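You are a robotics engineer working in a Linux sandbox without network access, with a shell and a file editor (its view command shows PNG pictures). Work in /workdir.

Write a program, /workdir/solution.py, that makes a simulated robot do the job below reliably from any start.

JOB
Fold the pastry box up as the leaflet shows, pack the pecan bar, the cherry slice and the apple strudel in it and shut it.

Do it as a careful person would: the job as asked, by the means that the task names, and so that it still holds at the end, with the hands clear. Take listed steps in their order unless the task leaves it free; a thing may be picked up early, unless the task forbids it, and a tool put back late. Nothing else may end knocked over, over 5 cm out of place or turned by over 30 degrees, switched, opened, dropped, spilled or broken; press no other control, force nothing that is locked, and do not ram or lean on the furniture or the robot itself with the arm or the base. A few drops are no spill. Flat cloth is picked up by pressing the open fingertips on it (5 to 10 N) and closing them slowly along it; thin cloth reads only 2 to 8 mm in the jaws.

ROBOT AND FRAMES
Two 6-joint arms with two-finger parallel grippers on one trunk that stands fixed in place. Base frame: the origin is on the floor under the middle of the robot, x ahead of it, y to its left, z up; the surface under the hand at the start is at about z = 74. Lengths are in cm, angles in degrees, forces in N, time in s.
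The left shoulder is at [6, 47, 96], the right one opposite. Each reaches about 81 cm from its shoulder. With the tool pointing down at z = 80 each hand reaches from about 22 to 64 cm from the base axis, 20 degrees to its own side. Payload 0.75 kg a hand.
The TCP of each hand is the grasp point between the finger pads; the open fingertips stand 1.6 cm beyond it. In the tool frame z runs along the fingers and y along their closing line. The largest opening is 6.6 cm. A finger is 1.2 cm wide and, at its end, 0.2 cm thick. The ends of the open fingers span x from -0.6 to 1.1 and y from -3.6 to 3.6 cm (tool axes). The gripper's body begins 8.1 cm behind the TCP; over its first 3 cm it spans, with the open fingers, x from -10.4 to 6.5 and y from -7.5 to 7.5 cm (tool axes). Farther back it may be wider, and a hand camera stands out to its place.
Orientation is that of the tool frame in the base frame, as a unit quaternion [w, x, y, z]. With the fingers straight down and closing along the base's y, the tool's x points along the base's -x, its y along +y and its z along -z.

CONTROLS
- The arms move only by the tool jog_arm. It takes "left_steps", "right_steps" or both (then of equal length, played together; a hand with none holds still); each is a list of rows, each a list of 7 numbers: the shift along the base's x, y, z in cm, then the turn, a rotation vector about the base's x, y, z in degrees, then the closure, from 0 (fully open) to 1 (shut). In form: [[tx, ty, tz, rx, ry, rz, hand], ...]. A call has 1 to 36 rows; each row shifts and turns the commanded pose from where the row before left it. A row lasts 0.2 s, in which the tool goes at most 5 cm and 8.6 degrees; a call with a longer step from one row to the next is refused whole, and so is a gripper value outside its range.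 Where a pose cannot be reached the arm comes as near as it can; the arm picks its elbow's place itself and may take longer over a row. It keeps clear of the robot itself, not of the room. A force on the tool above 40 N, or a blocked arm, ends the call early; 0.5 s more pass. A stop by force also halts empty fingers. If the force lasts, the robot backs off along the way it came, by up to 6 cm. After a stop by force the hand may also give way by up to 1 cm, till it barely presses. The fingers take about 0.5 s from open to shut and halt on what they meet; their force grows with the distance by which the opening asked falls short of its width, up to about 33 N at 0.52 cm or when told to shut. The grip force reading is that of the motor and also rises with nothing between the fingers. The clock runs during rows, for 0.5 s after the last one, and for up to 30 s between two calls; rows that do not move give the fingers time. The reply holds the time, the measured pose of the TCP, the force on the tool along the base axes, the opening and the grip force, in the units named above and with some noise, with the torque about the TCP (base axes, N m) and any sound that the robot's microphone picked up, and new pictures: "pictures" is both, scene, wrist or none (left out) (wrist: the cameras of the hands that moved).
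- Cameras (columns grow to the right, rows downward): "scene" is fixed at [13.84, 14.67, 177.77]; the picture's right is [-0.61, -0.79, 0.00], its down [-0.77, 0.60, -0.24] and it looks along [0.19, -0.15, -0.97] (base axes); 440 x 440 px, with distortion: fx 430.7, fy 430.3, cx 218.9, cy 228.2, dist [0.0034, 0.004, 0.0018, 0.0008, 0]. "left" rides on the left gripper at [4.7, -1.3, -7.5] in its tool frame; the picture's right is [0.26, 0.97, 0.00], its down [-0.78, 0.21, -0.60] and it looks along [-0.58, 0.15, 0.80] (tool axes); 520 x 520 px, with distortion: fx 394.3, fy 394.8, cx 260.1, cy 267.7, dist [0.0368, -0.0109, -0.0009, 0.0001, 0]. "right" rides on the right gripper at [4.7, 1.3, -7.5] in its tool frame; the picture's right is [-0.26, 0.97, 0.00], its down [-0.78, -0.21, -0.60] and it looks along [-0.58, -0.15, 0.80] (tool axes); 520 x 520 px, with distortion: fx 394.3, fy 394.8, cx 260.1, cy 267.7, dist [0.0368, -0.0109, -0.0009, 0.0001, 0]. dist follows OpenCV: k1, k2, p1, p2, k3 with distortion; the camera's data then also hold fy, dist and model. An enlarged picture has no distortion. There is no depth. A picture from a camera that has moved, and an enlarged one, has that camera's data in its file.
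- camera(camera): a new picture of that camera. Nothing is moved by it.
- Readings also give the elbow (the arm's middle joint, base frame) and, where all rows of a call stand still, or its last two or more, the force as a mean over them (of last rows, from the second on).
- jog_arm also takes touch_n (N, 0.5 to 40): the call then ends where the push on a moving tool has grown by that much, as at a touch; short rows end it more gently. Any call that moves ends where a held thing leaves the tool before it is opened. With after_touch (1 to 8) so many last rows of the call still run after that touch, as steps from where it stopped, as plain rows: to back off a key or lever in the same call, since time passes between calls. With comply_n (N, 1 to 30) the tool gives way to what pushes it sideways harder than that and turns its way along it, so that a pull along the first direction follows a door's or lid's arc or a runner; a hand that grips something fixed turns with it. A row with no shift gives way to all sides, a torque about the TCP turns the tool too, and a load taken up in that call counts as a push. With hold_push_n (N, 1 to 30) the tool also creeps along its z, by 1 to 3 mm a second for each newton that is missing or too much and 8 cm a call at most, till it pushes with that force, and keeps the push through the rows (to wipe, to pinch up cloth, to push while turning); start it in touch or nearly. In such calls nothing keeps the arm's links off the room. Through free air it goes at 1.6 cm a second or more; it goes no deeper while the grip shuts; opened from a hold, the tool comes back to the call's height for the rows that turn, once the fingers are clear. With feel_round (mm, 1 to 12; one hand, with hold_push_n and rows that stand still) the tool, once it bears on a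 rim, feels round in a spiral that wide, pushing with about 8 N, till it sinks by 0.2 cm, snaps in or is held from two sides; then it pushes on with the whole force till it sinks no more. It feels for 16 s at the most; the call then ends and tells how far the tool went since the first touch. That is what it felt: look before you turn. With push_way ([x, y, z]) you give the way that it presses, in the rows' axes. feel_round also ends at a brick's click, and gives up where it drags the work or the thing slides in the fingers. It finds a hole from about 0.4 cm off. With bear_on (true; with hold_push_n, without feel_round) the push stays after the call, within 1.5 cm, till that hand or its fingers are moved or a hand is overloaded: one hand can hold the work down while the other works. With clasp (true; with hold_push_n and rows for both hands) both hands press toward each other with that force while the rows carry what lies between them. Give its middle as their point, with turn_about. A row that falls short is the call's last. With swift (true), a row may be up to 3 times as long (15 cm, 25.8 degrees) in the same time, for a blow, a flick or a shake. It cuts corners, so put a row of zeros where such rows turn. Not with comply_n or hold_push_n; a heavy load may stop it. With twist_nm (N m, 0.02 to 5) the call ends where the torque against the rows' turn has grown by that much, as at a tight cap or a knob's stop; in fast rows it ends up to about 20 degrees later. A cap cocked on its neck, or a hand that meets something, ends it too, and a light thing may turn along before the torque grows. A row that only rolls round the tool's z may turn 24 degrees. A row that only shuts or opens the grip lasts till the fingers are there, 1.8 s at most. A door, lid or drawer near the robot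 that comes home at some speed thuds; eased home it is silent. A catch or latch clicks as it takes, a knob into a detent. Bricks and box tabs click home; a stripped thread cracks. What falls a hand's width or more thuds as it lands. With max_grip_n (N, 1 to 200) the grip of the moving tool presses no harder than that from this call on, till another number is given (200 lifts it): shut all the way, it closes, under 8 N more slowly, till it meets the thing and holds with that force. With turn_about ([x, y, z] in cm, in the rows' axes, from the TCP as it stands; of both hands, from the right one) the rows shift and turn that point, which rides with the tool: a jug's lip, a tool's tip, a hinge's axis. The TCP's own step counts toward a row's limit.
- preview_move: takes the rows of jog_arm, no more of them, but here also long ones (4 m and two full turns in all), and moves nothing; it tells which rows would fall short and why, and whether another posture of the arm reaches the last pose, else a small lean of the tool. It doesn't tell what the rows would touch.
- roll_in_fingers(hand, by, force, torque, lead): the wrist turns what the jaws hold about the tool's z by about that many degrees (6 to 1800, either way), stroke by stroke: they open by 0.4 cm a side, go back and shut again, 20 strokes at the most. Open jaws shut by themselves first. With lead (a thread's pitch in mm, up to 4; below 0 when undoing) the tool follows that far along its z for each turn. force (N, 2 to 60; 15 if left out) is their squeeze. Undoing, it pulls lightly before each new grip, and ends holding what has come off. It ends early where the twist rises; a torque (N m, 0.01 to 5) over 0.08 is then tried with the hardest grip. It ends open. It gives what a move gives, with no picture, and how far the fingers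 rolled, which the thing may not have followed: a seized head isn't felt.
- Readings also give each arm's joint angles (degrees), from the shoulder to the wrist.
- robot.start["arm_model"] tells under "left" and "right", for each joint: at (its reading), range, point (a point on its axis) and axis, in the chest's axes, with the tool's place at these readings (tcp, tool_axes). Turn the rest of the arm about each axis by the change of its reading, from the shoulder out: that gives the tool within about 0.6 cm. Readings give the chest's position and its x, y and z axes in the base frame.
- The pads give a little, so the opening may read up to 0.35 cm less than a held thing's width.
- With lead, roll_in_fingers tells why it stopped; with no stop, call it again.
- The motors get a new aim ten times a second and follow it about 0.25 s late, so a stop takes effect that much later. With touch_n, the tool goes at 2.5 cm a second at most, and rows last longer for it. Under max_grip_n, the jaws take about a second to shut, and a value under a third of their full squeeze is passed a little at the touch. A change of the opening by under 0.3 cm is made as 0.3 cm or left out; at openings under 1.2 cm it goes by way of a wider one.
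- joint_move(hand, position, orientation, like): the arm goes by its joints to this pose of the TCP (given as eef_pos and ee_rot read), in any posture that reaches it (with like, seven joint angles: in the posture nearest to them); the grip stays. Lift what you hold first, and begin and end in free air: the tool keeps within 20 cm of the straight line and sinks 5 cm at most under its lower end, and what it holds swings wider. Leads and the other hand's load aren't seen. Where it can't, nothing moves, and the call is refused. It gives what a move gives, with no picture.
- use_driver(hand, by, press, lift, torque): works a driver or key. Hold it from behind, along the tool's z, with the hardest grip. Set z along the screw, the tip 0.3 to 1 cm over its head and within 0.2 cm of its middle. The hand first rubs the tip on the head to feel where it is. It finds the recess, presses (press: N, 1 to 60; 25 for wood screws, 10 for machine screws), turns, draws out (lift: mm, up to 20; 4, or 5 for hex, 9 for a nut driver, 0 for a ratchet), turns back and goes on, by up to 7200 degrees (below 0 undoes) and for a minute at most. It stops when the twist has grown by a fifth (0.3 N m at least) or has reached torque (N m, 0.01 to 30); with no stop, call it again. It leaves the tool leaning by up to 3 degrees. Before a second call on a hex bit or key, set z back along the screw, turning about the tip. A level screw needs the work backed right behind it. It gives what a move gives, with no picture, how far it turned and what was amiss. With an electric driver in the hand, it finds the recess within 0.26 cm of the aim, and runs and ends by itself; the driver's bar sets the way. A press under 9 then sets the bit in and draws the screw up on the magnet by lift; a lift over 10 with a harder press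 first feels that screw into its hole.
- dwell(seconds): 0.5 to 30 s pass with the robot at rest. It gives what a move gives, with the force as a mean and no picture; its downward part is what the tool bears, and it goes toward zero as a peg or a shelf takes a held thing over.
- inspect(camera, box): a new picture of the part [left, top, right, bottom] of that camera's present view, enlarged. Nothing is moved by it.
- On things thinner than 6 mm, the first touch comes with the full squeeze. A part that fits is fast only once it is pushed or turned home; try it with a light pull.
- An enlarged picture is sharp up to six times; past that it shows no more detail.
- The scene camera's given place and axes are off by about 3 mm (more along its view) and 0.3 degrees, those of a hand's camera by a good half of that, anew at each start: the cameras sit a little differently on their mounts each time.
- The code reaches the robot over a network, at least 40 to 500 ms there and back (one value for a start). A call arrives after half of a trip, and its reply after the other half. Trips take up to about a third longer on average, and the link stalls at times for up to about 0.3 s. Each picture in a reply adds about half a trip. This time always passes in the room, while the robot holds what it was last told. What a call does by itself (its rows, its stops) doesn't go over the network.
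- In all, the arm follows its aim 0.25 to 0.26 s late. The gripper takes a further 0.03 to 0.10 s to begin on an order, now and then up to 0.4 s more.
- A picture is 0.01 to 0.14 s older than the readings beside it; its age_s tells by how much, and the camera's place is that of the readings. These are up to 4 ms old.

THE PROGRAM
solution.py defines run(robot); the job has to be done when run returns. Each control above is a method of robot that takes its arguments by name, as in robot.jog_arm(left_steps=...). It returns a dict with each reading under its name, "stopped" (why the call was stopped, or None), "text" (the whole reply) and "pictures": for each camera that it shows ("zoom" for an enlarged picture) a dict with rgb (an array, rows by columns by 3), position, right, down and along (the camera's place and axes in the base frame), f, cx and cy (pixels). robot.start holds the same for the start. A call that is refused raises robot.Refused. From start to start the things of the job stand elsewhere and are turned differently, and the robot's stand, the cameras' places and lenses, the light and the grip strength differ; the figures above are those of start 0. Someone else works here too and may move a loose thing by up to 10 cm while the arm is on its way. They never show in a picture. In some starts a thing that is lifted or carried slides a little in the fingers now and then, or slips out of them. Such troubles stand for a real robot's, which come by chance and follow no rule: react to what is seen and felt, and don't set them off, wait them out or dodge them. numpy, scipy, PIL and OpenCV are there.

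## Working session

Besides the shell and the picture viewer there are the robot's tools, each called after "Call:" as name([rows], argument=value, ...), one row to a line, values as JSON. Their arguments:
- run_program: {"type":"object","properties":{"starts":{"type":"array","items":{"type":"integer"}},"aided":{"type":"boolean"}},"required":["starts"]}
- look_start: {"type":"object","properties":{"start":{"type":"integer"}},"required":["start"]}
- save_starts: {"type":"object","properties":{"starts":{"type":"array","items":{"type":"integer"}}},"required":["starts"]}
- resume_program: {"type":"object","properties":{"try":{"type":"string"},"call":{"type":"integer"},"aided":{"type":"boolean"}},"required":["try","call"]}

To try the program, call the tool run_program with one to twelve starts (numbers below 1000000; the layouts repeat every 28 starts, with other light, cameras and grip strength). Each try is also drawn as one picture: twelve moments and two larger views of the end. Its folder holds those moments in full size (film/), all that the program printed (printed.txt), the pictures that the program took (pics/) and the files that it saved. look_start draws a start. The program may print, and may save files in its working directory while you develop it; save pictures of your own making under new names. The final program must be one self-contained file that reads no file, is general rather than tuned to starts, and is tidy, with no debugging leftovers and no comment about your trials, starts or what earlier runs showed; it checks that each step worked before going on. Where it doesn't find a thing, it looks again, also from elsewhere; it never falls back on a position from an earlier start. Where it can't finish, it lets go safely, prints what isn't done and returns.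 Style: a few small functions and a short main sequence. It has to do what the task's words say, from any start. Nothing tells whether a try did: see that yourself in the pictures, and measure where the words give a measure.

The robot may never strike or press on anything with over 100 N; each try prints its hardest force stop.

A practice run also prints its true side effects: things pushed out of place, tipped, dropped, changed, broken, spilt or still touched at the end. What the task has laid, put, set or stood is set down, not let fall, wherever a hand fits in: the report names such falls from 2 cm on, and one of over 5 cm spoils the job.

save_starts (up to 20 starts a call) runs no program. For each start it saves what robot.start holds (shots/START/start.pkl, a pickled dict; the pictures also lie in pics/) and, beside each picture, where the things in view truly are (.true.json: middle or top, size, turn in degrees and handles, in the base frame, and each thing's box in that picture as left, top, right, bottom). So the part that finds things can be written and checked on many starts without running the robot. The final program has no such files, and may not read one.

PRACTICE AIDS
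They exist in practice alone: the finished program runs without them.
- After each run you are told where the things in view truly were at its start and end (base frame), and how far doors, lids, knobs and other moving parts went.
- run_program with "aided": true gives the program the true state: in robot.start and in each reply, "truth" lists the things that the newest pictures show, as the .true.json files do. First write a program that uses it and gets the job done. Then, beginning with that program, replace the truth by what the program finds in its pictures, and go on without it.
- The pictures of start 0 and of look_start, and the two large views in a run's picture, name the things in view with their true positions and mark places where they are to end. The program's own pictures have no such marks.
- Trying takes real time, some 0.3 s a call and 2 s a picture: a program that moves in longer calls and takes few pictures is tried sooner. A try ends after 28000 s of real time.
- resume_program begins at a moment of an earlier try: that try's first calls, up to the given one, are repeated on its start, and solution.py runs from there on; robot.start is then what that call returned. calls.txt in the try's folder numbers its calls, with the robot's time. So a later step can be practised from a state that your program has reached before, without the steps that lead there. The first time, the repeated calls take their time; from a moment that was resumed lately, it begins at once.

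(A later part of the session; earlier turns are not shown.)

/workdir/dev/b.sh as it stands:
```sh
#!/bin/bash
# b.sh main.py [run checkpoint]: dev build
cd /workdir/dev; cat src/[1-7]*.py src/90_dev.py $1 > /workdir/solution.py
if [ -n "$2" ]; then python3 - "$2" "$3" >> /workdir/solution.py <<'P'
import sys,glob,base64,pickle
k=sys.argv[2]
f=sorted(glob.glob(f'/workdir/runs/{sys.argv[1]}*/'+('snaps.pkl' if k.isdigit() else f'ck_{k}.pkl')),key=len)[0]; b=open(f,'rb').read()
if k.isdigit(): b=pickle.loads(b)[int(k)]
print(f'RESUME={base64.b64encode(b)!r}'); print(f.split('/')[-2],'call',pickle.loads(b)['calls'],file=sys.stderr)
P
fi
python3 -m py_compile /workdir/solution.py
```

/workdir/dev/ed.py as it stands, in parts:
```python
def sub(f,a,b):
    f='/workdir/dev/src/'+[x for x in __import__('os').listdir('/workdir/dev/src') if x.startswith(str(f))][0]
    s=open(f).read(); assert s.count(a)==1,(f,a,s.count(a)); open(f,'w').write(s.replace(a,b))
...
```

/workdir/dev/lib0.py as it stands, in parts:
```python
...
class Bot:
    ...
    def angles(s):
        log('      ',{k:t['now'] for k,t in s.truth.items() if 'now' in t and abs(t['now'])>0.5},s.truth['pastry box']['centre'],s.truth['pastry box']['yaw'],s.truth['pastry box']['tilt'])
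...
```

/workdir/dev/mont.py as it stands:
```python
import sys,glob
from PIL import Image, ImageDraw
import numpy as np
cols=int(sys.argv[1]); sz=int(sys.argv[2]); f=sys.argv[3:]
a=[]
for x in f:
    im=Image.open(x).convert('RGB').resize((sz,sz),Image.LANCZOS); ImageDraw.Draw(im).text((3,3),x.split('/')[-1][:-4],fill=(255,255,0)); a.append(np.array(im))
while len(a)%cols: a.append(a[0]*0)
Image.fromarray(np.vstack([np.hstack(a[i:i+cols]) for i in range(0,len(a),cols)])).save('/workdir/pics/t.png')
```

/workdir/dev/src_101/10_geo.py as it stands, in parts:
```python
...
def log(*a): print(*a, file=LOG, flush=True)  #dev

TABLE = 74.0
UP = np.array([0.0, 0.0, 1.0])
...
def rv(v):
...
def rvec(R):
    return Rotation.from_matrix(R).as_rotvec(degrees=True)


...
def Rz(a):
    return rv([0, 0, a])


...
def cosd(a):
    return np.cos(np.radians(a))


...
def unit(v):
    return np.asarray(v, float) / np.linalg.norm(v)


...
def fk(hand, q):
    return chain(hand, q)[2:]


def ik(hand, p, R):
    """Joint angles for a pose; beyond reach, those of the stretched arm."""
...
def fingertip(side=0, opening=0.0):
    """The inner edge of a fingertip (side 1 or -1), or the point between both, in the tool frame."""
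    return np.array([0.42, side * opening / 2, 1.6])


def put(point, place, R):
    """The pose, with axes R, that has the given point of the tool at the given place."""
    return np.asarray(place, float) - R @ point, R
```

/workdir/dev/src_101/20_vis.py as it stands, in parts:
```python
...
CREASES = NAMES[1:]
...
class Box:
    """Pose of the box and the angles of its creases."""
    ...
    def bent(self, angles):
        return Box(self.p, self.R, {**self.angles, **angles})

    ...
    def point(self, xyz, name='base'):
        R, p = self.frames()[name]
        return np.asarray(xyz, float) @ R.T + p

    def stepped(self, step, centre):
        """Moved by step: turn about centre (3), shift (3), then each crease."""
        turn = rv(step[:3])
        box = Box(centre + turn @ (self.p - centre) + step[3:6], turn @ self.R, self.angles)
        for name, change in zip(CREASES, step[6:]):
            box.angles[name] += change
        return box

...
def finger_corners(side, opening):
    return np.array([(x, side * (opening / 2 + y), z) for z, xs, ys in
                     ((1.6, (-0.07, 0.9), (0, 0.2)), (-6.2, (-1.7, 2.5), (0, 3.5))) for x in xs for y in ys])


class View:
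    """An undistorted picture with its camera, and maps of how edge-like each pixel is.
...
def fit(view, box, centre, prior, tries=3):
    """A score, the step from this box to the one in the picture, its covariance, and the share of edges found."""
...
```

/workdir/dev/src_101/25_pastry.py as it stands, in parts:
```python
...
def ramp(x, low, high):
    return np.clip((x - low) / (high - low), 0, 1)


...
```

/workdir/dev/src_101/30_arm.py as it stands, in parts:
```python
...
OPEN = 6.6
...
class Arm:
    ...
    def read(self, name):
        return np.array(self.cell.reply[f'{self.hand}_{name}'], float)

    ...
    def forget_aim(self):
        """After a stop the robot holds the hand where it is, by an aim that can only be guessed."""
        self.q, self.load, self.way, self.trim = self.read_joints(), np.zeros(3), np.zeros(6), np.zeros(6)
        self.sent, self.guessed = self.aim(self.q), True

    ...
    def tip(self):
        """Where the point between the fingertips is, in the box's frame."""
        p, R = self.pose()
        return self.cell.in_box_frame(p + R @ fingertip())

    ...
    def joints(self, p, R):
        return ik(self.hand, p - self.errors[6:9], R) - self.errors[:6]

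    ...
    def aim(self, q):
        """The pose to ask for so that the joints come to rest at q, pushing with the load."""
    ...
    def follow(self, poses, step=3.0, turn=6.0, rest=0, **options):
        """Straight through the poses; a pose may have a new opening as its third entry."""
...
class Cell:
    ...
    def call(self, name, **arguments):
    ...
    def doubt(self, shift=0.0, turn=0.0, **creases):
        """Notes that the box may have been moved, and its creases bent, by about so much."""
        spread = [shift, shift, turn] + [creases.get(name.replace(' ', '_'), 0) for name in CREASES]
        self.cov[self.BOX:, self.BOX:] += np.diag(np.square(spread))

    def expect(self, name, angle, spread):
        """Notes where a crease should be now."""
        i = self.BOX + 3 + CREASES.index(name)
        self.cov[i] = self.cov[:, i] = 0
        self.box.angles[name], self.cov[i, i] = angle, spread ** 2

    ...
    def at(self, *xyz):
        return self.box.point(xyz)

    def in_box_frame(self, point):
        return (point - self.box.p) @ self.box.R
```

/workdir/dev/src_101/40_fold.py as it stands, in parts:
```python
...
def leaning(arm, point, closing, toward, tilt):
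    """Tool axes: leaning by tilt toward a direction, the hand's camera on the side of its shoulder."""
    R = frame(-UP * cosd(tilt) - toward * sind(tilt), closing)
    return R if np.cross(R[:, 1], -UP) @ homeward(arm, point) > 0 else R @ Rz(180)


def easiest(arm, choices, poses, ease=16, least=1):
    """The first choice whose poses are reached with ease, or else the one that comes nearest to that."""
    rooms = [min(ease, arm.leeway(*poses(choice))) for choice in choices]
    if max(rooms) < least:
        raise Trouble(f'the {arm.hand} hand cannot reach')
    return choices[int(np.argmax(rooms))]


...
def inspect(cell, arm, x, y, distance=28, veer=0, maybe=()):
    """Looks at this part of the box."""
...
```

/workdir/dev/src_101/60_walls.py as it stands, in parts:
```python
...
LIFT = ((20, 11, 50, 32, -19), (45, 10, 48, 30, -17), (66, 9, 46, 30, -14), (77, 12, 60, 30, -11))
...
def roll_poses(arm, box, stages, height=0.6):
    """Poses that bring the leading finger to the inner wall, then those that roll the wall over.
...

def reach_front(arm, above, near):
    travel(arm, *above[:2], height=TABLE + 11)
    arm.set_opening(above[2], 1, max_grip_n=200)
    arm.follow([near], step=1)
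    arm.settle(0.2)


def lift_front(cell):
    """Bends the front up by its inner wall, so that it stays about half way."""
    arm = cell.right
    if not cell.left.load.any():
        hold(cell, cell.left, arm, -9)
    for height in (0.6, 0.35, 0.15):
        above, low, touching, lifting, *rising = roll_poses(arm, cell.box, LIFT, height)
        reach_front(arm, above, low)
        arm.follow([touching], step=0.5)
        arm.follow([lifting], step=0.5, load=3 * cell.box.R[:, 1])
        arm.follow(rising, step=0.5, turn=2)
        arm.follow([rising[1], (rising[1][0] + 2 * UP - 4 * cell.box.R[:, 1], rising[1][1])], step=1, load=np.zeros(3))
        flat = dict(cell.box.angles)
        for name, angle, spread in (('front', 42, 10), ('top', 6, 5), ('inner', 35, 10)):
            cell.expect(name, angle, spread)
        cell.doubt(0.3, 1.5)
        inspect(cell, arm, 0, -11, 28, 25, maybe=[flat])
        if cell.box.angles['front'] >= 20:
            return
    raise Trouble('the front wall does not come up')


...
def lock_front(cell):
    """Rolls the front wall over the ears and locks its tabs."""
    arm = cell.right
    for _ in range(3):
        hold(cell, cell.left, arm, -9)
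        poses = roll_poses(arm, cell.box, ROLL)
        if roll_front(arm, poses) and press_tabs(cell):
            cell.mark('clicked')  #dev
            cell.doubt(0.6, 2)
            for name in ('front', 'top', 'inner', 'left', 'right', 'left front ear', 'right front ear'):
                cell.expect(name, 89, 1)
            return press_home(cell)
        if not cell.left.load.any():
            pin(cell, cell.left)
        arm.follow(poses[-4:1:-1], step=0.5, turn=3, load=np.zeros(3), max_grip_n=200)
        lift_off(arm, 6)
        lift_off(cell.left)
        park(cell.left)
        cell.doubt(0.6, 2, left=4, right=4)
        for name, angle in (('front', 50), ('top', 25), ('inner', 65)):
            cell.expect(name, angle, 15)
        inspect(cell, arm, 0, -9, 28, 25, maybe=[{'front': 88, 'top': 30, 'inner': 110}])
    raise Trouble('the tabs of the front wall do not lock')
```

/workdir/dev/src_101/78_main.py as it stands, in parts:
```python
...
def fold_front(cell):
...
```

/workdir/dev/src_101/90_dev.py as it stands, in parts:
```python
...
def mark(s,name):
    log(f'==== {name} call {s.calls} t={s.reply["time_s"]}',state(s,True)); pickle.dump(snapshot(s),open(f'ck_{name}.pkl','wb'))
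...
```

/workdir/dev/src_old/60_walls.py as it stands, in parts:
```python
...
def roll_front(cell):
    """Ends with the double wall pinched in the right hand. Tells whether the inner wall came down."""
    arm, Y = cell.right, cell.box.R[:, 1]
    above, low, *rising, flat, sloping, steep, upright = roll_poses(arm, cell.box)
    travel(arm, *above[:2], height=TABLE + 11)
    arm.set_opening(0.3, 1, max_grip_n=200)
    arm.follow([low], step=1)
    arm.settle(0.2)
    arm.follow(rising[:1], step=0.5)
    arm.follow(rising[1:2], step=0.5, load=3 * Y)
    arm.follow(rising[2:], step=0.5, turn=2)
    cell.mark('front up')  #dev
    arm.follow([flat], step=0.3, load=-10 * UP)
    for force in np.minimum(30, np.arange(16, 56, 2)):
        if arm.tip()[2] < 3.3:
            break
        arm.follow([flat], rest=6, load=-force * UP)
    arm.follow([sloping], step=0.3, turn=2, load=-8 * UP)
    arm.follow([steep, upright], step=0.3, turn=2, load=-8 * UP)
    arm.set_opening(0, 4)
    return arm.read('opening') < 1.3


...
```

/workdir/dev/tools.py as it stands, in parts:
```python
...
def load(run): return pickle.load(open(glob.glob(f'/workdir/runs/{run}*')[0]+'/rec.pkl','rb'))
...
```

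Call:
resume_program(try="101_start115", call=952, aided=true)

```text
start 115: the program ran to its end; ended at 1896 s after 12 calls; force stops 0; side effects: bake box roll is still touched; picture: runs/107_start115/film.png
truly, at the start (base frame, cm): pastry box middle [40.9, 9.1, 74.1], turned -43.0 degrees; pecan bar middle [57.4, -26.8, 75.6], turned -139.0 degrees; pastry box inside top [41.0, 9.2, 74.3], turned -43.0 degrees; cherry slice middle [51.9, -31.7, 75.5], turned -139.0 degrees; apple strudel middle [46.3, -36.6, 75.8], turned -141.0 degrees; pastry box front wall middle [33.3, 1.0, 74.1], turned to -0.0 degrees (shut 90.0, open 0.0); pastry box wall top middle [31.5, -0.9, 74.1], turned to -0.0 degrees (shut 90.0, open 0.0); pastry box inner wall middle [29.7, -2.8, 74.1], turned to -0.0 degrees (shut 90.0, open 0.0); pastry box right front ear middle [40.8, -6.5, 74.1], turned to -0.0 degrees (shut 90.0, open 0.0); pastry box left front ear middle [25.3, 8.1, 74.1], turned to -0.0 degrees (shut 90.0, open 0.0); pastry box right side middle [48.7, 1.8, 74.1], turned to 0.0 degrees (shut 90.0, open 0.0); pastry box left side middle [33.2, 16.4, 74.1], turned to 0.0 degrees (shut 90.0, open 0.0); baking tray middle [51.9, -31.7, 74.5], turned -138.0 degrees; pastry box back wall middle [48.6, 17.2, 74.1], turned to -0.0 degrees (shut 90.0, open 0.0); pastry box right back ear middle [56.3, 9.9, 74.1], turned to 0.0 degrees (shut 90.0, open 0.0); pastry box left back ear middle [40.8, 24.5, 74.1], turned to 0.0 degrees (shut 90.0, open 0.0)
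truly, at the end (base frame, cm): pastry box middle [42.9, -8.8, 77.8], turned 8.0 degrees; pecan bar middle [47.0, -4.5, 77.6], turned 10.0 degrees; pastry box inside top [42.9, -8.5, 77.9], turned 8.0 degrees; cherry slice middle [42.1, -4.9, 77.4], turned -172.0 degrees; apple strudel middle [37.4, -5.7, 77.8], turned -171.0 degrees; pastry box wall top middle [43.7, -14.7, 85.5], turned to 86.8 degrees (shut 90.0, open 0.0); pastry box front wall middle [43.9, -15.9, 83.5], turned to 89.3 degrees (shut 90.0, open 0.0); pastry box inner wall middle [43.8, -15.2, 83.3], turned to 92.2 degrees (shut 90.0, open 0.0); pastry box right back ear middle [47.5, 0.8, 76.3], turned to 89.0 degrees (shut 90.0, open 0.0); pastry box lid middle [42.0, -2.9, 85.0], turned to 64.6 degrees (shut 90.0, open 0.0); pastry box back wall middle [41.6, 0.5, 76.1], turned to 82.3 degrees (shut 90.0, open 0.0); pastry box lid flap middle [42.9, -8.8, 91.1], turned to 92.1 degrees (shut 90.0, open 0.0); pastry box right lid wing middle [50.2, -3.3, 84.3], turned to 86.9 degrees (shut 90.0, open 0.0); pastry box right side middle [51.1, -6.6, 79.9], turned to 89.3 degrees (shut 90.0, open 0.0); pastry box left lid wing middle [34.3, -5.6, 84.3], turned to 86.9 degrees (shut 90.0, open 0.0); pastry box left side middle [34.4, -9.0, 79.9], turned to 89.3 degrees (shut 90.0, open 0.0)
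truly, parts that move: pastry box front wall turns from 90 (shut) to 0 (open) degrees: -0 at the start, -0 to 90.3 on the way, 89.3 at the end; pastry box wall top turns from 90 (shut) to 0 (open) degrees: -0 at the start, -0 to 90.8 on the way, 86.8 at the end; pastry box inner wall turns from 90 (shut) to 0 (open) degrees: -0 at the start, -0 to 92.2 on the way, 92.2 at the end; pastry box right front ear turns from 90 (shut) to 0 (open) degrees: -0 at the start, -0 to -0 on the way, -0 at the end; pastry box left front ear turns from 90 (shut) to 0 (open) degrees: -0 at the start, -0 to -0 on the way, -0 at the end; pastry box right side turns from 90 (shut) to 0 (open) degrees: 0 at the start, 0 to 89.3 on the way, 89.3 at the end; pastry box left side turns from 90 (shut) to 0 (open) degrees: 0 at the start, 0 to 89.3 on the way, 89.3 at the end; pastry box back wall turns from 90 (shut) to 0 (open) degrees: -0 at the start, -0 to 90.7 on the way, 82.3 at the end
```

```bash
cd /workdir; cat runs/107*/log.txt | cut -c1-250
```

```text
3r 0.7,-8.3,5.5 e-0.0,-0.0,0.0 F-4,-4,5 w0.97/0  front=90.1 top=90.8 back=90.7 lid=80.8 flap=121.6 left=89.3 LW=87.4 right=89.3 RW=87.3 @40.7,2.3,9 
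4r 0.7,-8.3,5.5 e0.0,0.4,0.1 F10,5,-3 w1.05/0  front=89.4 flap=122.4 
5r 0.5,-8.6,5.6 e-0.1,0.7,0.1 F10,7,-3 w1.09/0  back=90.3 lid=81.2 flap=121.9 
6r 0.3,-8.9,5.5 e-0.3,0.9,0.0 F9,7,-3 w1.09/0  back=88.7 lid=82.8 flap=117.6 @40.4,1.6,9 
7r 0.2,-9.2,5.6 e-0.4,1.1,0.1 F9,8,-4 w1.09/0  back=86.7 lid=84.8 flap=111.5 
8r -0.1,-9.8,5.9 e-0.7,0.9,-0.6 F12,8,-12 w1.09/0  back=86.4 lid=85.5 flap=111.8 @40.1,0.5,10 z74.3 tilt1 
10r 0.9,-16.8,12.3 e0.3,0.0,-0.1 F11,2,-6 w1.21/0  top=87.1 inner=92.0 back=82.3 lid=64.7 flap=93.2 LW=86.9 RW=86.9 @42.9,-8.7,8 z77.8 tilt24 
==== end call 12 t 1895.1 front=89.3 top=86.8 inner=92.2 back=82.3 lid=64.7 flap=92.1 left=89.3 LW=86.9 right=89.3 RBE=89.0 RW=86.9 @42.9,-8.8,8 z77.8 tilt24
```

```bash
cd /workdir/dev; grep -E '====' ../runs/102_start115/log.txt | cut -c1-60; cat > mp.py <<'E'
def main(cell):
    cell.verbose=1
    cell.call('camera',camera='scene'); cell.call('camera',camera='right')
    cell.box=Box([39.0,14.5,TABLE],Rz(-11),{**cell.box.angles,'inner':32,'top':1,'front':0})
    arm=cell.right
    arm.grip=1-0.3/OPEN; arm.forget_aim(); arm.guessed=False
    cell.left.grip=1-0.2/OPEN
    log('tip',arm.tip())
    above, low, touching, lifting, *rising = roll_poses(arm, cell.box, LIFT, 0.6)
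    log('planned',cell.in_box_frame(touching[0]+touching[1]@fingertip()))
    arm.follow([lifting], step=0.5, load=3 * cell.box.R[:, 1])
    prev=lifting
    for pose in rising:
        for t in (0.5,1):
            arm.follow([(prev[0]+t*(pose[0]-prev[0]),rv(t*rvec(pose[1]@prev[1].T))@prev[1],prev[2]+t*(pose[2]-prev[2]))], step=0.5, turn=2)
            cell.call('camera',camera='right')
        prev=pose
E
./b.sh mp.py 102_start117 fold_all_ears
```

```text
==== get_bearings call 16 t=30.8  @40.9,9.1,-43
==== fold_sides call 236 t=432.9 left=75.8 right=75.4 @36.6,
==== fold_all_ears call 366 t=719.9 inner=15.7 left=74.9 LFE
==== lifted call 379 t=751.1 front=42.8 inner=20.8 left=74.9
==== placed call 395 t=787.3 front=42.1 inner=20.7 left=76.7
==== clicked call 454 t=907.1 front=89.6 top=81.0 inner=99.4
==== fold_front call 480 t=962.1 front=89.3 top=86.7 inner=9
==== crease_lid call 743 t=1438.1 front=89.4 top=86.6 inner=
==== pack_pastries call 820 t=1586.7 front=89.4 top=86.6 inn
==== raised call 845 t=1654.8 front=90.2 top=88.5 inner=91.0
==== shut_box call 885 t=1759.8 front=89.4 top=89.5 inner=89
==== end call 887 t 1770.6 front=89.4 top=89.5 inner=89.6 ba102_start117 call 350
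```

Call:
resume_program(try="101_start117", call=406, aided=true)

```text
start 117: the program ran to its end; ended at 817 s after 19 calls; force stops 0; side effects: bake box is still touched; bake box inner is still touched; picture: runs/108_start117/film.png
truly, at the start (base frame, cm): pastry box middle [41.4, 11.9, 74.1], turned -32.0 degrees; pecan bar middle [54.4, -28.5, 75.6], turned -166.0 degrees; pastry box inside top [41.5, 12.0, 74.3], turned -32.0 degrees; cherry slice middle [47.3, -30.4, 75.5], turned -166.0 degrees; apple strudel middle [40.1, -32.3, 75.8], turned -168.0 degrees; baking tray middle [47.3, -30.4, 74.5], turned -165.0 degrees; pastry box inner wall middle [32.8, -2.0, 74.1], turned to -0.0 degrees (shut 90.0, open 0.0); pastry box wall top middle [34.2, 0.2, 74.1], turned to -0.0 degrees (shut 90.0, open 0.0); pastry box front wall middle [35.5, 2.4, 74.1], turned to -0.0 degrees (shut 90.0, open 0.0); pastry box left front ear middle [26.3, 7.8, 74.1], turned to -0.0 degrees (shut 90.0, open 0.0); pastry box right front ear middle [44.5, -3.4, 74.1], turned to -0.0 degrees (shut 90.0, open 0.0); pastry box left side middle [32.3, 17.5, 74.1], turned to 0.0 degrees (shut 90.0, open 0.0); pastry box right side middle [50.5, 6.3, 74.1], turned to 0.0 degrees (shut 90.0, open 0.0); pastry box back wall middle [47.3, 21.4, 74.1], turned to -0.0 degrees (shut 90.0, open 0.0); pastry box left back ear middle [38.2, 26.9, 74.1], turned to 0.0 degrees (shut 90.0, open 0.0); pastry box right back ear middle [56.3, 15.8, 74.1], turned to 0.0 degrees (shut 90.0, open 0.0)
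truly, at the end (base frame, cm): pastry box middle [39.1, 14.6, 74.1], turned -10.0 degrees; pecan bar middle [54.4, -28.5, 75.6], turned -166.0 degrees; cherry slice middle [47.3, -30.4, 75.5], turned -166.0 degrees; apple strudel middle [40.1, -32.3, 75.8], turned -168.0 degrees; pastry box inner wall middle [37.7, 6.9, 80.5], turned to 56.0 degrees (shut 90.0, open 0.0); pastry box wall top middle [37.3, 5.1, 78.9], turned to 8.6 degrees (shut 90.0, open 0.0); pastry box back wall middle [41.1, 25.6, 74.1], turned to 0.0 degrees (shut 90.0, open 0.0); pastry box right front ear middle [43.8, 5.2, 77.1], turned to 94.4 degrees (shut 90.0, open 0.0); pastry box front wall middle [37.4, 5.5, 76.4], turned to 80.7 degrees (shut 90.0, open 0.0); pastry box left back ear middle [33.9, 24.0, 77.1], turned to 95.0 degrees (shut 90.0, open 0.0); pastry box right back ear middle [47.1, 21.6, 77.0], turned to 94.8 degrees (shut 90.0, open 0.0); pastry box left front ear middle [31.2, 7.6, 77.2], turned to 95.0 degrees (shut 90.0, open 0.0); pastry box left side middle [30.1, 16.3, 76.3], turned to 70.1 degrees (shut 90.0, open 0.0); pastry box right side middle [48.0, 12.9, 76.3], turned to 73.4 degrees (shut 90.0, open 0.0); pastry box lid middle [43.0, 36.0, 74.1], turned to -0.0 degrees (shut 90.0, open 0.0); pastry box left lid wing middle [33.6, 38.1, 74.2], turned to 0.0 degrees (shut 90.0, open 0.0)
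truly, parts that move: pastry box inner wall turns from 90 (shut) to 0 (open) degrees: -0 at the start, -0 to 56.7 on the way, 56 at the end; pastry box wall top turns from 90 (shut) to 0 (open) degrees: -0 at the start, -0 to 9.2 on the way, 8.6 at the end; pastry box front wall turns from 90 (shut) to 0 (open) degrees: -0 at the start, -0 to 80.7 on the way, 80.7 at the end; pastry box left front ear turns from 90 (shut) to 0 (open) degrees: -0 at the start, -0 to 95 on the way, 95 at the end; pastry box right front ear turns from 90 (shut) to 0 (open) degrees: -0 at the start, -0 to 94.4 on the way, 94.4 at the end; pastry box left side turns from 90 (shut) to 0 (open) degrees: 0 at the start, 0 to 70.1 on the way, 70.1 at the end; pastry box right side turns from 90 (shut) to 0 (open) degrees: 0 at the start, 0 to 73.4 on the way, 73.4 at the end; pastry box back wall turns from 90 (shut) to 0 (open) degrees: -0 at the start, -0 to -0 on the way, 0 at the end
```

```bash
cd /workdir; cat runs/108*/log.txt | cut -c1-250;  python3 dev/mont.py 4 330 $(ls runs/108*/pics/*right.png | tail -n 8)
```

```text
tip [  3.26 -18.05   0.52]
planned [  3.   -18.21   0.52]
353r 3.5,-17.0,1.6 e0.5,-0.2,-0.2 F-0,-6,-2 w0.25/0  inner=46.6 left=70.1 LFE=95.0 LBE=95.0 right=73.4 RFE=94.4 RBE=94.8 @39.1,14.6,-10 
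354r 3.2,-16.9,2.3 e0.2,-0.1,-0.6 F3,0,-6 w2.79/0  front=6.2 top=7.2 inner=53.2 
356r 3.0,-16.9,3.1 e0.0,-0.2,-0.9 F1,-1,-8 w5.38/0  front=14.8 top=9.0 inner=55.5 
358r 3.0,-15.6,4.5 e-0.0,-0.0,-0.5 F-4,-11,2 w5.62/0  front=29.4 inner=56.7 
360r 2.9,-14.4,5.4 e-0.1,0.1,-0.4 F-5,-11,2 w5.89/0  front=41.1 inner=56.3 
362r 2.9,-12.9,5.9 e-0.1,0.1,-0.4 F-6,-10,2 w5.91/0  front=52.2 
364r 2.9,-11.5,6.3 e-0.1,0.1,-0.3 F-5,-11,2 w5.57/0  front=62.9 top=8.4 inner=53.2 
366r 2.8,-10.0,6.3 e-0.2,0.3,-0.1 F-4,-10,3 w4.96/0  front=71.0 inner=55.0 
368r 2.8,-8.6,6.0 e-0.2,0.4,0.0 F-5,-11,3 w4.65/0  front=80.6 inner=56.0 
==== end call 369 t 816.6 front=80.7 top=8.6 inner=56.0 left=70.1 LFE=95.0 LBE=95.0 right=73.4 RFE=94.4 RBE=94.8 @39.1,14.6,-10
```

```bash
cd /workdir/runs; for d in 092* 097* 099* 100* 102*; do [ -f $d/log.txt ] || continue; awk '/==== fold_all_ears/{f=1; match($0,/inner=[0-9.]+/); s=substr($0,RSTART,RLENGTH)} f&&/ 3[.0-9]*,-[789][.0-9]*,[567]| 2[.0-9]*,-[789][.0-9]*,[567]/{s=s" | "$2" "$3" "$6" "$7" "$8} /==== lifted/{if(f){print FILENAME, s, "=>", $6,$7,$8}; f=0}' $d/log.txt | sed 's/\/log.txt//' | cut -c1-170; done; sed -n '/^# Angles of the front/,/^def roll_front/p' ../dev/src/60_walls.py | head -n 5
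```

```text
092_start1 inner=14.3 | 2.9,-8.6,6.7 e-0.1,0.3,0.7 front=83.8 top=9.5 inner=36.6 => front=42.0 inner=20.5 left=72.0
092_start10 inner=26.6 | 3.1,-8.8,6.7 e0.1,0.1,0.7 front=79.9 top=9.0 inner=48.1 => front=39.2 inner=27.4 left=71.9
092_start12 inner=28.6 | 2.4,-8.7,6.9 e-0.6,0.3,0.9 front=8.5 inner=28.7  | 2.9,-8.7,6.6 e-0.1,0.2,0.6 front=82.1 top=7.6 inner=47.7 => front=40.5 inner=29.2 left=69.8
092_start19 inner=31.8 | 2.3,-8.6,6.9 e-0.7,0.4,0.9 front=8.1 inner=32.7  | 2.8,-8.6,6.5 e-0.2,0.3,0.5 front=76.7 top=8.6 inner=58.1 => front=36.1 inner=33.2 left=75.4
092_start2 inner=18.0 | 3.1,-8.6,6.6 e0.1,0.4,0.6 front=84.1 top=9.4 inner=39.6 => front=40.6 inner=22.2 left=74.7
092_start3 inner=12.8 | 3.0,-8.7,6.6 e0.0,0.3,0.6 front=82.9 top=10.1 inner=40.6 => front=39.5 inner=22.4 left=71.0
092_start4 inner=21.1 | 3.0,-8.8,6.6 e-0.0,0.1,0.6 front=80.1 top=10.2 inner=41.8 => front=39.0 inner=22.8 left=74.6
092_start7 inner=13.6 | 2.9,-8.7,6.7 e-0.1,0.3,0.6 front=84.5 top=9.5 inner=37.7 => front=40.9 inner=21.3 left=75.9
097_start29 inner=13.8 | 2.6,-8.6,6.6 e-0.4,0.4,0.6    | 2.7,-8.7,6.5 e-0.3,0.3,0.5    | 2.8,-8.7,6.5 e-0.2,0.3,0.5    | 2.7,-8.7,6.6 e-0.3,0.3,0.5    | 2.3,-8.7,6.3 e-0.
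097_start32 inner=18.5 | 2.9,-8.5,6.8 e-0.1,0.4,0.8 front=84.7 top=9.3 inner=39.1 => front=41.3 inner=22.3 left=76.5
097_start35 inner=15.2 | 3.0,-8.7,6.6 e-0.0,0.3,0.6 front=85.7 top=9.1 inner=38.5 => front=41.3 inner=22.3 left=71.7
097_start40 inner=12.2 | 2.9,-8.6,6.6 e-0.0,0.4,0.6 front=84.7 top=9.4 inner=36.0 => front=40.9 inner=20.7 left=71.4
097_start45 inner=26.5 | 3.1,-8.5,6.6 e0.1,0.5,0.6 front=86.5 top=8.2 inner=44.7 => front=43.1 inner=27.4 left=73.7
097_start47 inner=16.8 | 3.0,-8.7,6.9 e-0.0,0.3,0.9 front=83.0 top=9.5 inner=35.6 => front=41.1 inner=19.8 left=75.6
097_start49 inner=16.0 | 2.9,-8.6,6.6 e-0.1,0.4,0.6 front=85.7 top=9.2 inner=35.0 => front=42.5 inner=19.7 left=72.9
097_start50 inner=16.2 | 3.0,-8.8,6.6 e-0.0,0.2,0.5 front=85.2 top=9.5 inner=38.0 => front=40.9 inner=21.5 left=73.1
097_start51 inner=28.0 | 2.9,-8.8,6.5 e-0.1,0.2,0.5 front=81.4 top=8.8 inner=49.7 => front=39.7 inner=28.6 left=73.6
097_start53 inner=29.9 | 2.8,-8.8,6.7 e-0.2,0.2,0.6 front=80.8 top=8.9 inner=52.6 => front=38.0 inner=30.5 left=67.8
097_start54 inner=28.8 | 2.8,-8.7,6.5 e-0.2,0.3,0.5 front=86.4 top=7.8 inner=46.7 => front=42.9 inner=29.4 left=69.6
097_start55 inner=14.5 | 2.6,-8.6,6.7 e-0.4,0.4,0.7    | 3.0,-8.6,6.7 e0.0,0.4,0.7 front=82.7 top=10.1 inner=36.8 => front=39.5 inner=19.9 left=74.3
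100_start103 inner=27.1 | 2.8,-8.6,6.4 e-0.2,0.4,0.4 front=85.6 top=8.3 inner=46.3 => front=40.7 inner=28.0 left=72.2
100_start69 inner=23.7 | 3.4,-8.9,6.8 e0.4,0.1,0.8 front=80.7 top=9.0 inner=43.9 => front=38.9 inner=24.9 left=74.8
100_start75 inner=26.0 | 3.0,-8.7,6.5 e0.0,0.3,0.5 front=82.7 top=8.8 inner=46.0 => front=40.4 inner=26.8 left=69.4
100_start85 inner=16.6 | 2.9,-8.6,6.6 e-0.1,0.4,0.6 front=86.1 top=9.1 inner=37.8 => front=43.3 inner=21.7 left=73.5
100_start86 inner=28.3 | 3.0,-8.8,6.5 e0.0,0.2,0.4 front=81.0 top=8.8 inner=50.2 => front=38.3 inner=28.9 left=75.2
100_start87 inner=14.6 | 2.4,-8.7,6.4 e-0.6,0.3,0.4 front=2.9 inner=23.0  | 3.0,-9.0,6.4 e0.0,0.0,0.4 front=88.7 top=8.6 inner=38.8 => front=42.5 inner=24.5 left=73.6
100_start88 inner=21.4 | 2.9,-8.6,6.5 e-0.1,0.4,0.5 front=86.6 top=8.9 inner=38.6 => front=41.9 inner=23.1 left=75.3
100_start89 inner=34.9 | 3.7,-9.4,6.3 e0.7,-0.5,0.3 front=57.7 top=5.9 inner=46.4 | 3.1,-8.9,6.3 e0.1,0.1,0.3 front=79.3 top=7.3 inner=58.1 => front=38.9 inner=36.1 left=
100_start90 inner=26.3 | 3.1,-8.6,6.5 e0.1,0.3,0.5 front=86.1 top=8.2 inner=44.1 => front=42.8 inner=27.1 left=71.9
100_start91 inner=32.8 | 2.9,-8.6,6.4 e-0.1,0.4,0.4 front=80.5 top=8.6 inner=56.7 => front=37.6 inner=33.2 left=67.9
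100_start96 inner=15.6 | 2.8,-8.6,7.1 e-0.2,0.4,1.1 front=84.3 top=9.0 inner=36.7 => front=41.0 inner=21.1 left=68.5
100_start97 inner=27.7 | 3.1,-8.8,6.6 e0.1,0.2,0.6 front=79.8 top=8.9 inner=49.6 => front=38.3 inner=28.5 left=74.2
102_start113 inner=13.3 | 3.5,-8.7,6.8 e0.4,0.3,0.8 front=82.6 top=11.3 inner=36.8 => front=40.2 inner=20.0 left=75.8
102_start115 inner=15.7 | 2.7,-8.7,6.5 e-0.3,0.3,0.5 front=88.0 top=8.6 inner=34.7 => front=42.8 inner=20.8 left=74.9
102_start117 inner=27.1 | 3.1,-8.7,6.7 e0.1,0.3,0.6 front=77.4 top=9.5 inner=51.5 => front=36.7 inner=27.9 left=76.0
# Angles of the front, its top and its inner wall; the hand's tilt; Y of the finger behind the wall.
LIFT = ((20, 11, 50, 32, -19), (45, 10, 48, 30, -17), (66, 9, 46, 30, -14), (77, 12, 60, 30, -11))
ROLL = ((60, 5, 22, 30, -16), (76, 6, 26, 30, -13), (84, 8, 38, 30, -11.3), (84, 10, 58, 30, -10.5),
        (83, 12, 84, 30, -10.1), (84, 22, 112, 25, -9.5), (88, 38, 124, 13, -9.2), (90, 58, 116, 4, -9.2))
ROLL_AGAIN = ((83, 12, 84, 30, -9.5), *ROLL[-3:])
```

```bash
cd /workdir/dev; cat > e21.py <<'E'
import glob,json,pickle,os,sys
os.chdir('/tmp')
exec(''.join(open(f).read() for f in sorted(glob.glob('/workdir/dev/src/*.py'))))
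from PIL import Image
d=pickle.load(open('/workdir/runs/102_start117/ck_fold_all_ears.pkl','rb'))
box=Box(*d['box']); 
for n in (451,465,481,495,535,548,629):
    f=f'/workdir/runs/101_start117/pics/{n}_right'
    pic=json.load(open(f+'.json')); pic['rgb']=np.array(Image.open(f+'.png').convert('RGB'))
    axes=np.column_stack([pic['right'],pic['down'],pic['along']]); eye=np.array(pic['position'])
    Rc=np.column_stack([unit([-0.26,0.97,0]),unit([-0.78,-0.21,-0.60]),unit([-0.58,-0.15,0.80])]); u,_,vt=np.linalg.svd(axes@Rc.T); R0=u@vt
    p0=eye-R0@[4.7,1.3,-7.5]
    e=d['right']['errors']; p,R=fk('right',ik('right',p0,R0)+e[:6]); p=p+e[6:9]
    v=View(pic,p+R@(R0.T@(eye-p0)+e[9:]),R@R0.T@axes,[finger_corners(s,6.6)@R.T+p for s in (-1,1)])
    res=[]
    for fr,inn in ((0,30),(10,35),(16,55),(25,45)):
        b=box.bent({'front':fr,'inner':inn,'top':2})
        prior=np.diag(np.square([0.6]*3+[0.4]*3+[8 if c in('front','inner') else 2 for c in CREASES]))
        s,step,cov,q=fit(v,b,p,prior); a=b.stepped(step,p).angles
        res.append((round(s),round(a['front']),round(a['top']),round(a['inner'])))
    print(n,sorted(res)[::-1])
E
python3 e21.py
```

```text
451 [(247, 0, 2, 31), (245, 1, 2, 31), (237, 0, 1, 34), (235, 1, 1, 32)]
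465 [(311, 3, 2, 67), (303, 4, 3, 65), (302, 4, 3, 65), (299, 4, 4, 65)]
481 [(308, 9, 2, 61), (303, 10, 3, 59), (301, 10, 3, 59), (297, 10, 3, 59)]
495 [(323, 14, 2, 55), (321, 15, 2, 54), (319, 14, 3, 54), (315, 14, 3, 53)]
535 [(317, 18, 2, 52), (317, 18, 2, 51), (315, 18, 3, 50), (310, 18, 3, 50)]
548 [(303, 20, 2, 48), (301, 20, 3, 47), (297, 19, 2, 51), (296, 20, 3, 47)]
629 [(289, 16, 2, 57), (284, 16, 3, 56), (272, 21, 2, 46), (264, 16, 3, 55)]
```

```bash
cd /workdir/dev; cat > mp.py <<'E'
def main(cell):
    cell.verbose=1
    cell.call('camera',camera='scene'); cell.call('camera',camera='right')
    cell.box=Box([39.0,14.6,TABLE],Rz(-11),{**cell.box.angles,'inner':31,'top':2,'front':0})
    arm=cell.right
    arm.grip=1-0.3/OPEN; arm.forget_aim()
    cell.left.grip=1-0.2/OPEN
    above, low, touching, lifting, *rising = roll_poses(arm, cell.box, LIFT, 0.6)
    arm.q=arm.joints(*low[:2]); arm.way=np.zeros(6)
    for t in (0.3,0.6,1): arm.sent=arm.aim(arm.joints(*low[:2])+t*(arm.joints(*touching[:2])-arm.joints(*low[:2])))
    arm.guessed=False
    log('tip',arm.tip(),'planned',cell.in_box_frame(touching[0]+touching[1]@fingertip()))
    arm.follow([lifting], step=0.5, load=3 * cell.box.R[:, 1])
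    arm.follow(rising, step=0.5, turn=2)
    cell.call('camera',camera='right')
E
./b.sh mp.py 102_start117 fold_all_ears
```

```text
102_start117 call 350
```

Call:
resume_program(try="101_start117", call=406, aided=true)

```text
start 117: the program ran to its end; ended at 808 s after 5 calls; force stops 0; side effects: bake box is still touched; bake box inner is still touched; picture: runs/109_start117/film.png
truly, at the start (base frame, cm): pastry box middle [41.4, 11.9, 74.1], turned -32.0 degrees; pecan bar middle [54.4, -28.5, 75.6], turned -166.0 degrees; pastry box inside top [41.5, 12.0, 74.3], turned -32.0 degrees; cherry slice middle [47.3, -30.4, 75.5], turned -166.0 degrees; apple strudel middle [40.1, -32.3, 75.8], turned -168.0 degrees; baking tray middle [47.3, -30.4, 74.5], turned -165.0 degrees; pastry box inner wall middle [32.8, -2.0, 74.1], turned to -0.0 degrees (shut 90.0, open 0.0); pastry box wall top middle [34.2, 0.2, 74.1], turned to -0.0 degrees (shut 90.0, open 0.0); pastry box front wall middle [35.5, 2.4, 74.1], turned to -0.0 degrees (shut 90.0, open 0.0); pastry box left front ear middle [26.3, 7.8, 74.1], turned to -0.0 degrees (shut 90.0, open 0.0); pastry box right front ear middle [44.5, -3.4, 74.1], turned to -0.0 degrees (shut 90.0, open 0.0); pastry box left side middle [32.3, 17.5, 74.1], turned to 0.0 degrees (shut 90.0, open 0.0); pastry box right side middle [50.5, 6.3, 74.1], turned to 0.0 degrees (shut 90.0, open 0.0); pastry box back wall middle [47.3, 21.4, 74.1], turned to -0.0 degrees (shut 90.0, open 0.0); pastry box left back ear middle [38.2, 26.9, 74.1], turned to 0.0 degrees (shut 90.0, open 0.0); pastry box right back ear middle [56.3, 15.8, 74.1], turned to 0.0 degrees (shut 90.0, open 0.0)
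truly, at the end (base frame, cm): pastry box middle [39.1, 14.6, 74.1], turned -10.0 degrees; pecan bar middle [54.4, -28.5, 75.6], turned -166.0 degrees; cherry slice middle [47.3, -30.4, 75.5], turned -166.0 degrees; apple strudel middle [40.1, -32.3, 75.8], turned -168.0 degrees; pastry box inner wall middle [37.6, 6.4, 80.5], turned to 58.8 degrees (shut 90.0, open 0.0); pastry box wall top middle [37.3, 4.7, 78.9], turned to 9.1 degrees (shut 90.0, open 0.0); pastry box back wall middle [41.1, 25.6, 74.1], turned to 0.0 degrees (shut 90.0, open 0.0); pastry box right front ear middle [43.8, 5.3, 77.1], turned to 94.4 degrees (shut 90.0, open 0.0); pastry box front wall middle [37.4, 5.3, 76.3], turned to 75.6 degrees (shut 90.0, open 0.0); pastry box left back ear middle [33.9, 24.0, 77.1], turned to 95.0 degrees (shut 90.0, open 0.0); pastry box right back ear middle [47.1, 21.6, 77.0], turned to 94.8 degrees (shut 90.0, open 0.0); pastry box left side middle [30.1, 16.2, 76.3], turned to 70.1 degrees (shut 90.0, open 0.0); pastry box left front ear middle [31.2, 7.6, 77.2], turned to 95.0 degrees (shut 90.0, open 0.0); pastry box right side middle [48.0, 13.0, 76.3], turned to 73.4 degrees (shut 90.0, open 0.0); pastry box lid middle [43.0, 36.1, 74.1], turned to -0.0 degrees (shut 90.0, open 0.0); pastry box left lid wing middle [33.5, 38.1, 74.2], turned to 0.0 degrees (shut 90.0, open 0.0)
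truly, parts that move: pastry box inner wall turns from 90 (shut) to 0 (open) degrees: -0 at the start, -0 to 58.8 on the way, 58.8 at the end; pastry box wall top turns from 90 (shut) to 0 (open) degrees: -0 at the start, -0 to 9.1 on the way, 9.1 at the end; pastry box front wall turns from 90 (shut) to 0 (open) degrees: -0 at the start, -0 to 75.6 on the way, 75.6 at the end; pastry box left front ear turns from 90 (shut) to 0 (open) degrees: -0 at the start, -0 to 95 on the way, 95 at the end; pastry box right front ear turns from 90 (shut) to 0 (open) degrees: -0 at the start, -0 to 94.4 on the way, 94.4 at the end; pastry box left side turns from 90 (shut) to 0 (open) degrees: 0 at the start, 0 to 70.1 on the way, 70.1 at the end; pastry box right side turns from 90 (shut) to 0 (open) degrees: 0 at the start, 0 to 73.4 on the way, 73.4 at the end; pastry box back wall turns from 90 (shut) to 0 (open) degrees: -0 at the start, -0 to -0 on the way, 0 at the end
```

```bash
cd /workdir; cat runs/109*/log.txt | cut -c1-250
```

```text
tip [  3.28 -18.15   0.52] planned [  3.   -18.21   0.52]
353r 3.6,-16.9,1.6 e0.6,-0.1,-0.2 F-2,-6,-1 w0.25/0  top=2.7 inner=47.9 left=70.1 LFE=95.0 LBE=95.0 right=73.4 RFE=94.4 RBE=94.8 @39.1,14.6,-10 
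354r 3.1,-8.6,6.4 e0.1,0.4,0.4 F-4,-12,3 w4.75/0  front=75.5 top=9.1 inner=58.8 
==== end call 355 t 807.0 front=75.6 top=9.1 inner=58.8 left=70.1 LFE=95.0 LBE=95.0 right=73.4 RFE=94.4 RBE=94.8 @39.1,14.6,-10
```

```bash
cd /workdir/dev; cat ed.py; python3 - <<'E'
from ed import *
import re
src=open('src/60_walls.py').read()
a=src.index('# Angles of the front, its top'); b=src.index('def reach_front')
new='''# Angles of the front, its top and its inner wall; for the roll also the hand's tilt and Y of the finger behind the wall.
LIFT = ((20, 11, 50), (45, 10, 48), (66, 9, 46), (77, 12, 60))
ROLL = ((60, 5, 22, 30, -16), (76, 6, 26, 30, -13), (84, 8, 38, 30, -11.3), (84, 10, 58, 30, -10.5),
        (83, 12, 84, 30, -10.1), (84, 22, 112, 25, -9.5), (88, 38, 124, 13, -9.2), (90, 58, 116, 4, -9.2))
ROLL_AGAIN = ((83, 12, 84, 30, -9.5), *ROLL[-3:])


def front_poses(arm, box, stations):
    """The poses for these places of the leading fingertip, each with the hand's tilt and its opening."""
    X, Y, _ = box.R.T

    def poses(upright):
        lead = fingertip(np.sign(upright[:, 1] @ Y), 1) * [0, 1, 0]
        return [(*put(fingertip() + opening * lead, tip, rv(tilt * X) @ upright), opening)
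                for tip, tilt, opening in stations]
    return poses(easiest(arm, [leaning(arm, box.p, Y, -X, aside) for aside in range(0, 28, 2)], poses, 8))


def lift_poses(arm, box, height):
    """The shut fingers go under the inner wall's edge and carry it up; the steeper it is, the lower they take it."""
    low, rest = box.point([3, -18.4, 0], 'inner') * [1, 1, 0] + (TABLE + height) * UP, box.angles['inner']
    tips = [low + ahead * box.R[:, 1] + up * UP for ahead, up in ((-1.3, 6), (-1.3, 0), (-0.3, 0), (1.1, 1.3))]
    for front, top, inner in LIFT:
        bent = box.bent({'front': front, 'top': top, 'inner': max(inner, rest + 16)})
        tips.append(bent.point([3, -17.6 + 1.7 * ramp(rest, 20, 54), 0], 'inner'))
    return front_poses(arm, box, [(tip, 32, 0.3) for tip in tips])


def roll_poses(arm, box):
    """Poses that bring the leading finger to the inner wall, then those that roll the wall over.

    A wall that was rolled before is raised by the finger behind it instead."""
    Y, stages, least = box.R[:, 1], ROLL, min(75, 1.6 * box.angles['inner'] - 16)
    stations = [(box.point([3, -17.6, -off], 'inner') + up * UP, 30, 5) for off, up in ((2.5, 4), (1.5, 0))]
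    if box.angles['top'] + box.angles['inner'] > 72:
        stages, rest = ROLL_AGAIN, box.angles['front']
        stations = [(box.bent({'front': front}).point([3, -12.3, 0], 'front') + (4.5 + ahead) * Y + (4.5 + up) * UP, 45, 6.4)
                    for front, ahead, up in ((rest, -2.3, 5), (rest, -2.3, 0), (rest, 0, 0), (max(rest, 66), 0, 0), (86, 0, 0))]
    for front, top, inner, tilt, behind in stages:
        tip = box.bent({'front': front, 'top': top, 'inner': max(inner, least)}).point([3, -17.6, 0], 'inner')
        stations.append((tip, tilt, np.clip(((tip - box.p) @ Y - behind) / cosd(tilt), 0.3, 6)))
    return front_poses(arm, box, stations)


'''
open('src/60_walls.py','w').write(src[:a]+new+src[b:])
sub(60,"roll_poses(arm, cell.box, LIFT, height)","lift_poses(arm, cell.box, height)")
sub(60,"roll_poses(arm, cell.box, ROLL)","roll_poses(arm, cell.box)")
sub(60,"arm.follow([lifting], step=0.5, load=3 * cell.box.R[:, 1])","arm.follow([lifting], step=0.5, load=3 * cell.box.R[:, 1] + 2 * UP)")
sub(60,"('inner', 35, 10))","('inner', max(30, flat['inner']), 10))")
E
cat > mp.py <<'E'
def main(cell):
    cell.verbose=1
    cell.call('camera',camera='scene'); cell.call('camera',camera='right')
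    cell.box=Box([39.0,14.6,TABLE],Rz(-11),{**cell.box.angles,'inner':31,'top':2,'front':0})
    arm=cell.right
    arm.grip=1-0.3/OPEN; arm.forget_aim(); arm.guessed=False
    L=cell.left; L.grip=1-0.2/OPEN; L.forget_aim(); L.load=-22*UP; L.sent=L.aim(L.q); L.guessed=False
    # over-fold the inner wall on purpose
    path=front_poses(arm,cell.box,[(cell.at(3,y,z),32,0.3) for y,z in ((-16.5,2.2),(-15,3.3),(-13.2,3.3),(-17,3.3),(-19,7))])
    for pose in path: arm.follow([pose],step=0.5)
    cell.expect('inner',55,12); cell.expect('front',5,6); cell.doubt(0.3,1)
    inspect(cell, arm, 0, -11, 28, 25)
    fold_front(cell)
    cell.mark('done')
E
./b.sh mp.py 102_start117 fold_all_ears
```

```text
def sub(f,a,b):
    f='/workdir/dev/src/'+[x for x in __import__('os').listdir('/workdir/dev/src') if x.startswith(str(f))][0]
    s=open(f).read(); assert s.count(a)==1,(f,a,s.count(a)); open(f,'w').write(s.replace(a,b))
def cut(f,a,b,new):
    f='/workdir/dev/src/'+[x for x in __import__('os').listdir('/workdir/dev/src') if x.startswith(str(f))][0]
    s=open(f).read(); assert s.count(a)==1,(f,a,s.count(a)); i=s.index(a); j=s.index(b,i) if b else len(s); open(f,'w').write(s[:i]+new+s[j:])102_start117 call 350
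```

Call:
resume_program(try="101_start117", call=406, aided=true)

```text
start 117: the program ran to its end; ended at 1301 s after 231 calls; force stops 0; side effects: none; picture: runs/110_start117/film.png
truly, at the start (base frame, cm): pastry box middle [41.4, 11.9, 74.1], turned -32.0 degrees; pecan bar middle [54.4, -28.5, 75.6], turned -166.0 degrees; pastry box inside top [41.5, 12.0, 74.3], turned -32.0 degrees; cherry slice middle [47.3, -30.4, 75.5], turned -166.0 degrees; apple strudel middle [40.1, -32.3, 75.8], turned -168.0 degrees; baking tray middle [47.3, -30.4, 74.5], turned -165.0 degrees; pastry box inner wall middle [32.8, -2.0, 74.1], turned to -0.0 degrees (shut 90.0, open 0.0); pastry box wall top middle [34.2, 0.2, 74.1], turned to -0.0 degrees (shut 90.0, open 0.0); pastry box front wall middle [35.5, 2.4, 74.1], turned to -0.0 degrees (shut 90.0, open 0.0); pastry box left front ear middle [26.3, 7.8, 74.1], turned to -0.0 degrees (shut 90.0, open 0.0); pastry box right front ear middle [44.5, -3.4, 74.1], turned to -0.0 degrees (shut 90.0, open 0.0); pastry box left side middle [32.3, 17.5, 74.1], turned to 0.0 degrees (shut 90.0, open 0.0); pastry box right side middle [50.5, 6.3, 74.1], turned to 0.0 degrees (shut 90.0, open 0.0); pastry box back wall middle [47.3, 21.4, 74.1], turned to -0.0 degrees (shut 90.0, open 0.0); pastry box left back ear middle [38.2, 26.9, 74.1], turned to 0.0 degrees (shut 90.0, open 0.0); pastry box right back ear middle [56.3, 15.8, 74.1], turned to 0.0 degrees (shut 90.0, open 0.0)
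truly, at the end (base frame, cm): pastry box middle [38.9, 10.7, 74.2], turned 3.0 degrees; pecan bar middle [54.4, -28.5, 75.6], turned -166.0 degrees; pastry box inside top [38.8, 10.9, 74.3], turned 3.0 degrees; pastry box inner wall middle [39.4, -0.5, 79.8], turned to 74.1 degrees (shut 90.0, open 0.0); pastry box wall top middle [39.4, -1.5, 77.7], turned to 1.1 degrees (shut 90.0, open 0.0); pastry box left front ear middle [32.8, 1.7, 77.2], turned to 86.1 degrees (shut 90.0, open 0.0); pastry box front wall middle [39.3, 0.3, 75.8], turned to 46.7 degrees (shut 90.0, open 0.0); pastry box right front ear middle [45.5, 2.3, 77.1], turned to 86.4 degrees (shut 90.0, open 0.0); pastry box left side middle [29.7, 10.3, 76.3], turned to 70.9 degrees (shut 90.0, open 0.0); pastry box right side middle [47.9, 11.1, 76.3], turned to 74.0 degrees (shut 90.0, open 0.0); pastry box left lid wing middle [28.2, 32.4, 74.2], turned to 0.0 degrees (shut 90.0, open 0.0); pastry box lid middle [37.9, 32.6, 74.1], turned to 0.0 degrees (shut 90.0, open 0.0); pastry box left back ear middle [31.8, 18.8, 77.1], turned to 94.7 degrees (shut 90.0, open 0.0); pastry box lid flap middle [37.4, 42.7, 74.2], turned to 0.1 degrees (shut 90.0, open 0.0); pastry box right back ear middle [45.1, 19.4, 77.0], turned to 94.4 degrees (shut 90.0, open 0.0); pastry box back wall middle [38.4, 21.9, 74.1], turned to -0.0 degrees (shut 90.0, open 0.0)
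truly, parts that move: pastry box inner wall turns from 90 (shut) to 0 (open) degrees: -0 at the start, -0 to 126.1 on the way, 74.1 at the end; pastry box wall top turns from 90 (shut) to 0 (open) degrees: -0 at the start, -1.6 to 10.8 on the way, 1.1 at the end; pastry box front wall turns from 90 (shut) to 0 (open) degrees: -0 at the start, -0 to 83.6 on the way, 46.7 at the end; pastry box left front ear turns from 90 (shut) to 0 (open) degrees: -0 at the start, -0 to 115.8 on the way, 86.1 at the end; pastry box right front ear turns from 90 (shut) to 0 (open) degrees: -0 at the start, -0 to 101.9 on the way, 86.4 at the end; pastry box left side turns from 90 (shut) to 0 (open) degrees: 0 at the start, 0 to 92.2 on the way, 70.9 at the end; pastry box right side turns from 90 (shut) to 0 (open) degrees: 0 at the start, 0 to 92.1 on the way, 74 at the end; pastry box back wall turns from 90 (shut) to 0 (open) degrees: -0 at the start, -0.6 to 0.2 on the way, -0 at the end
```

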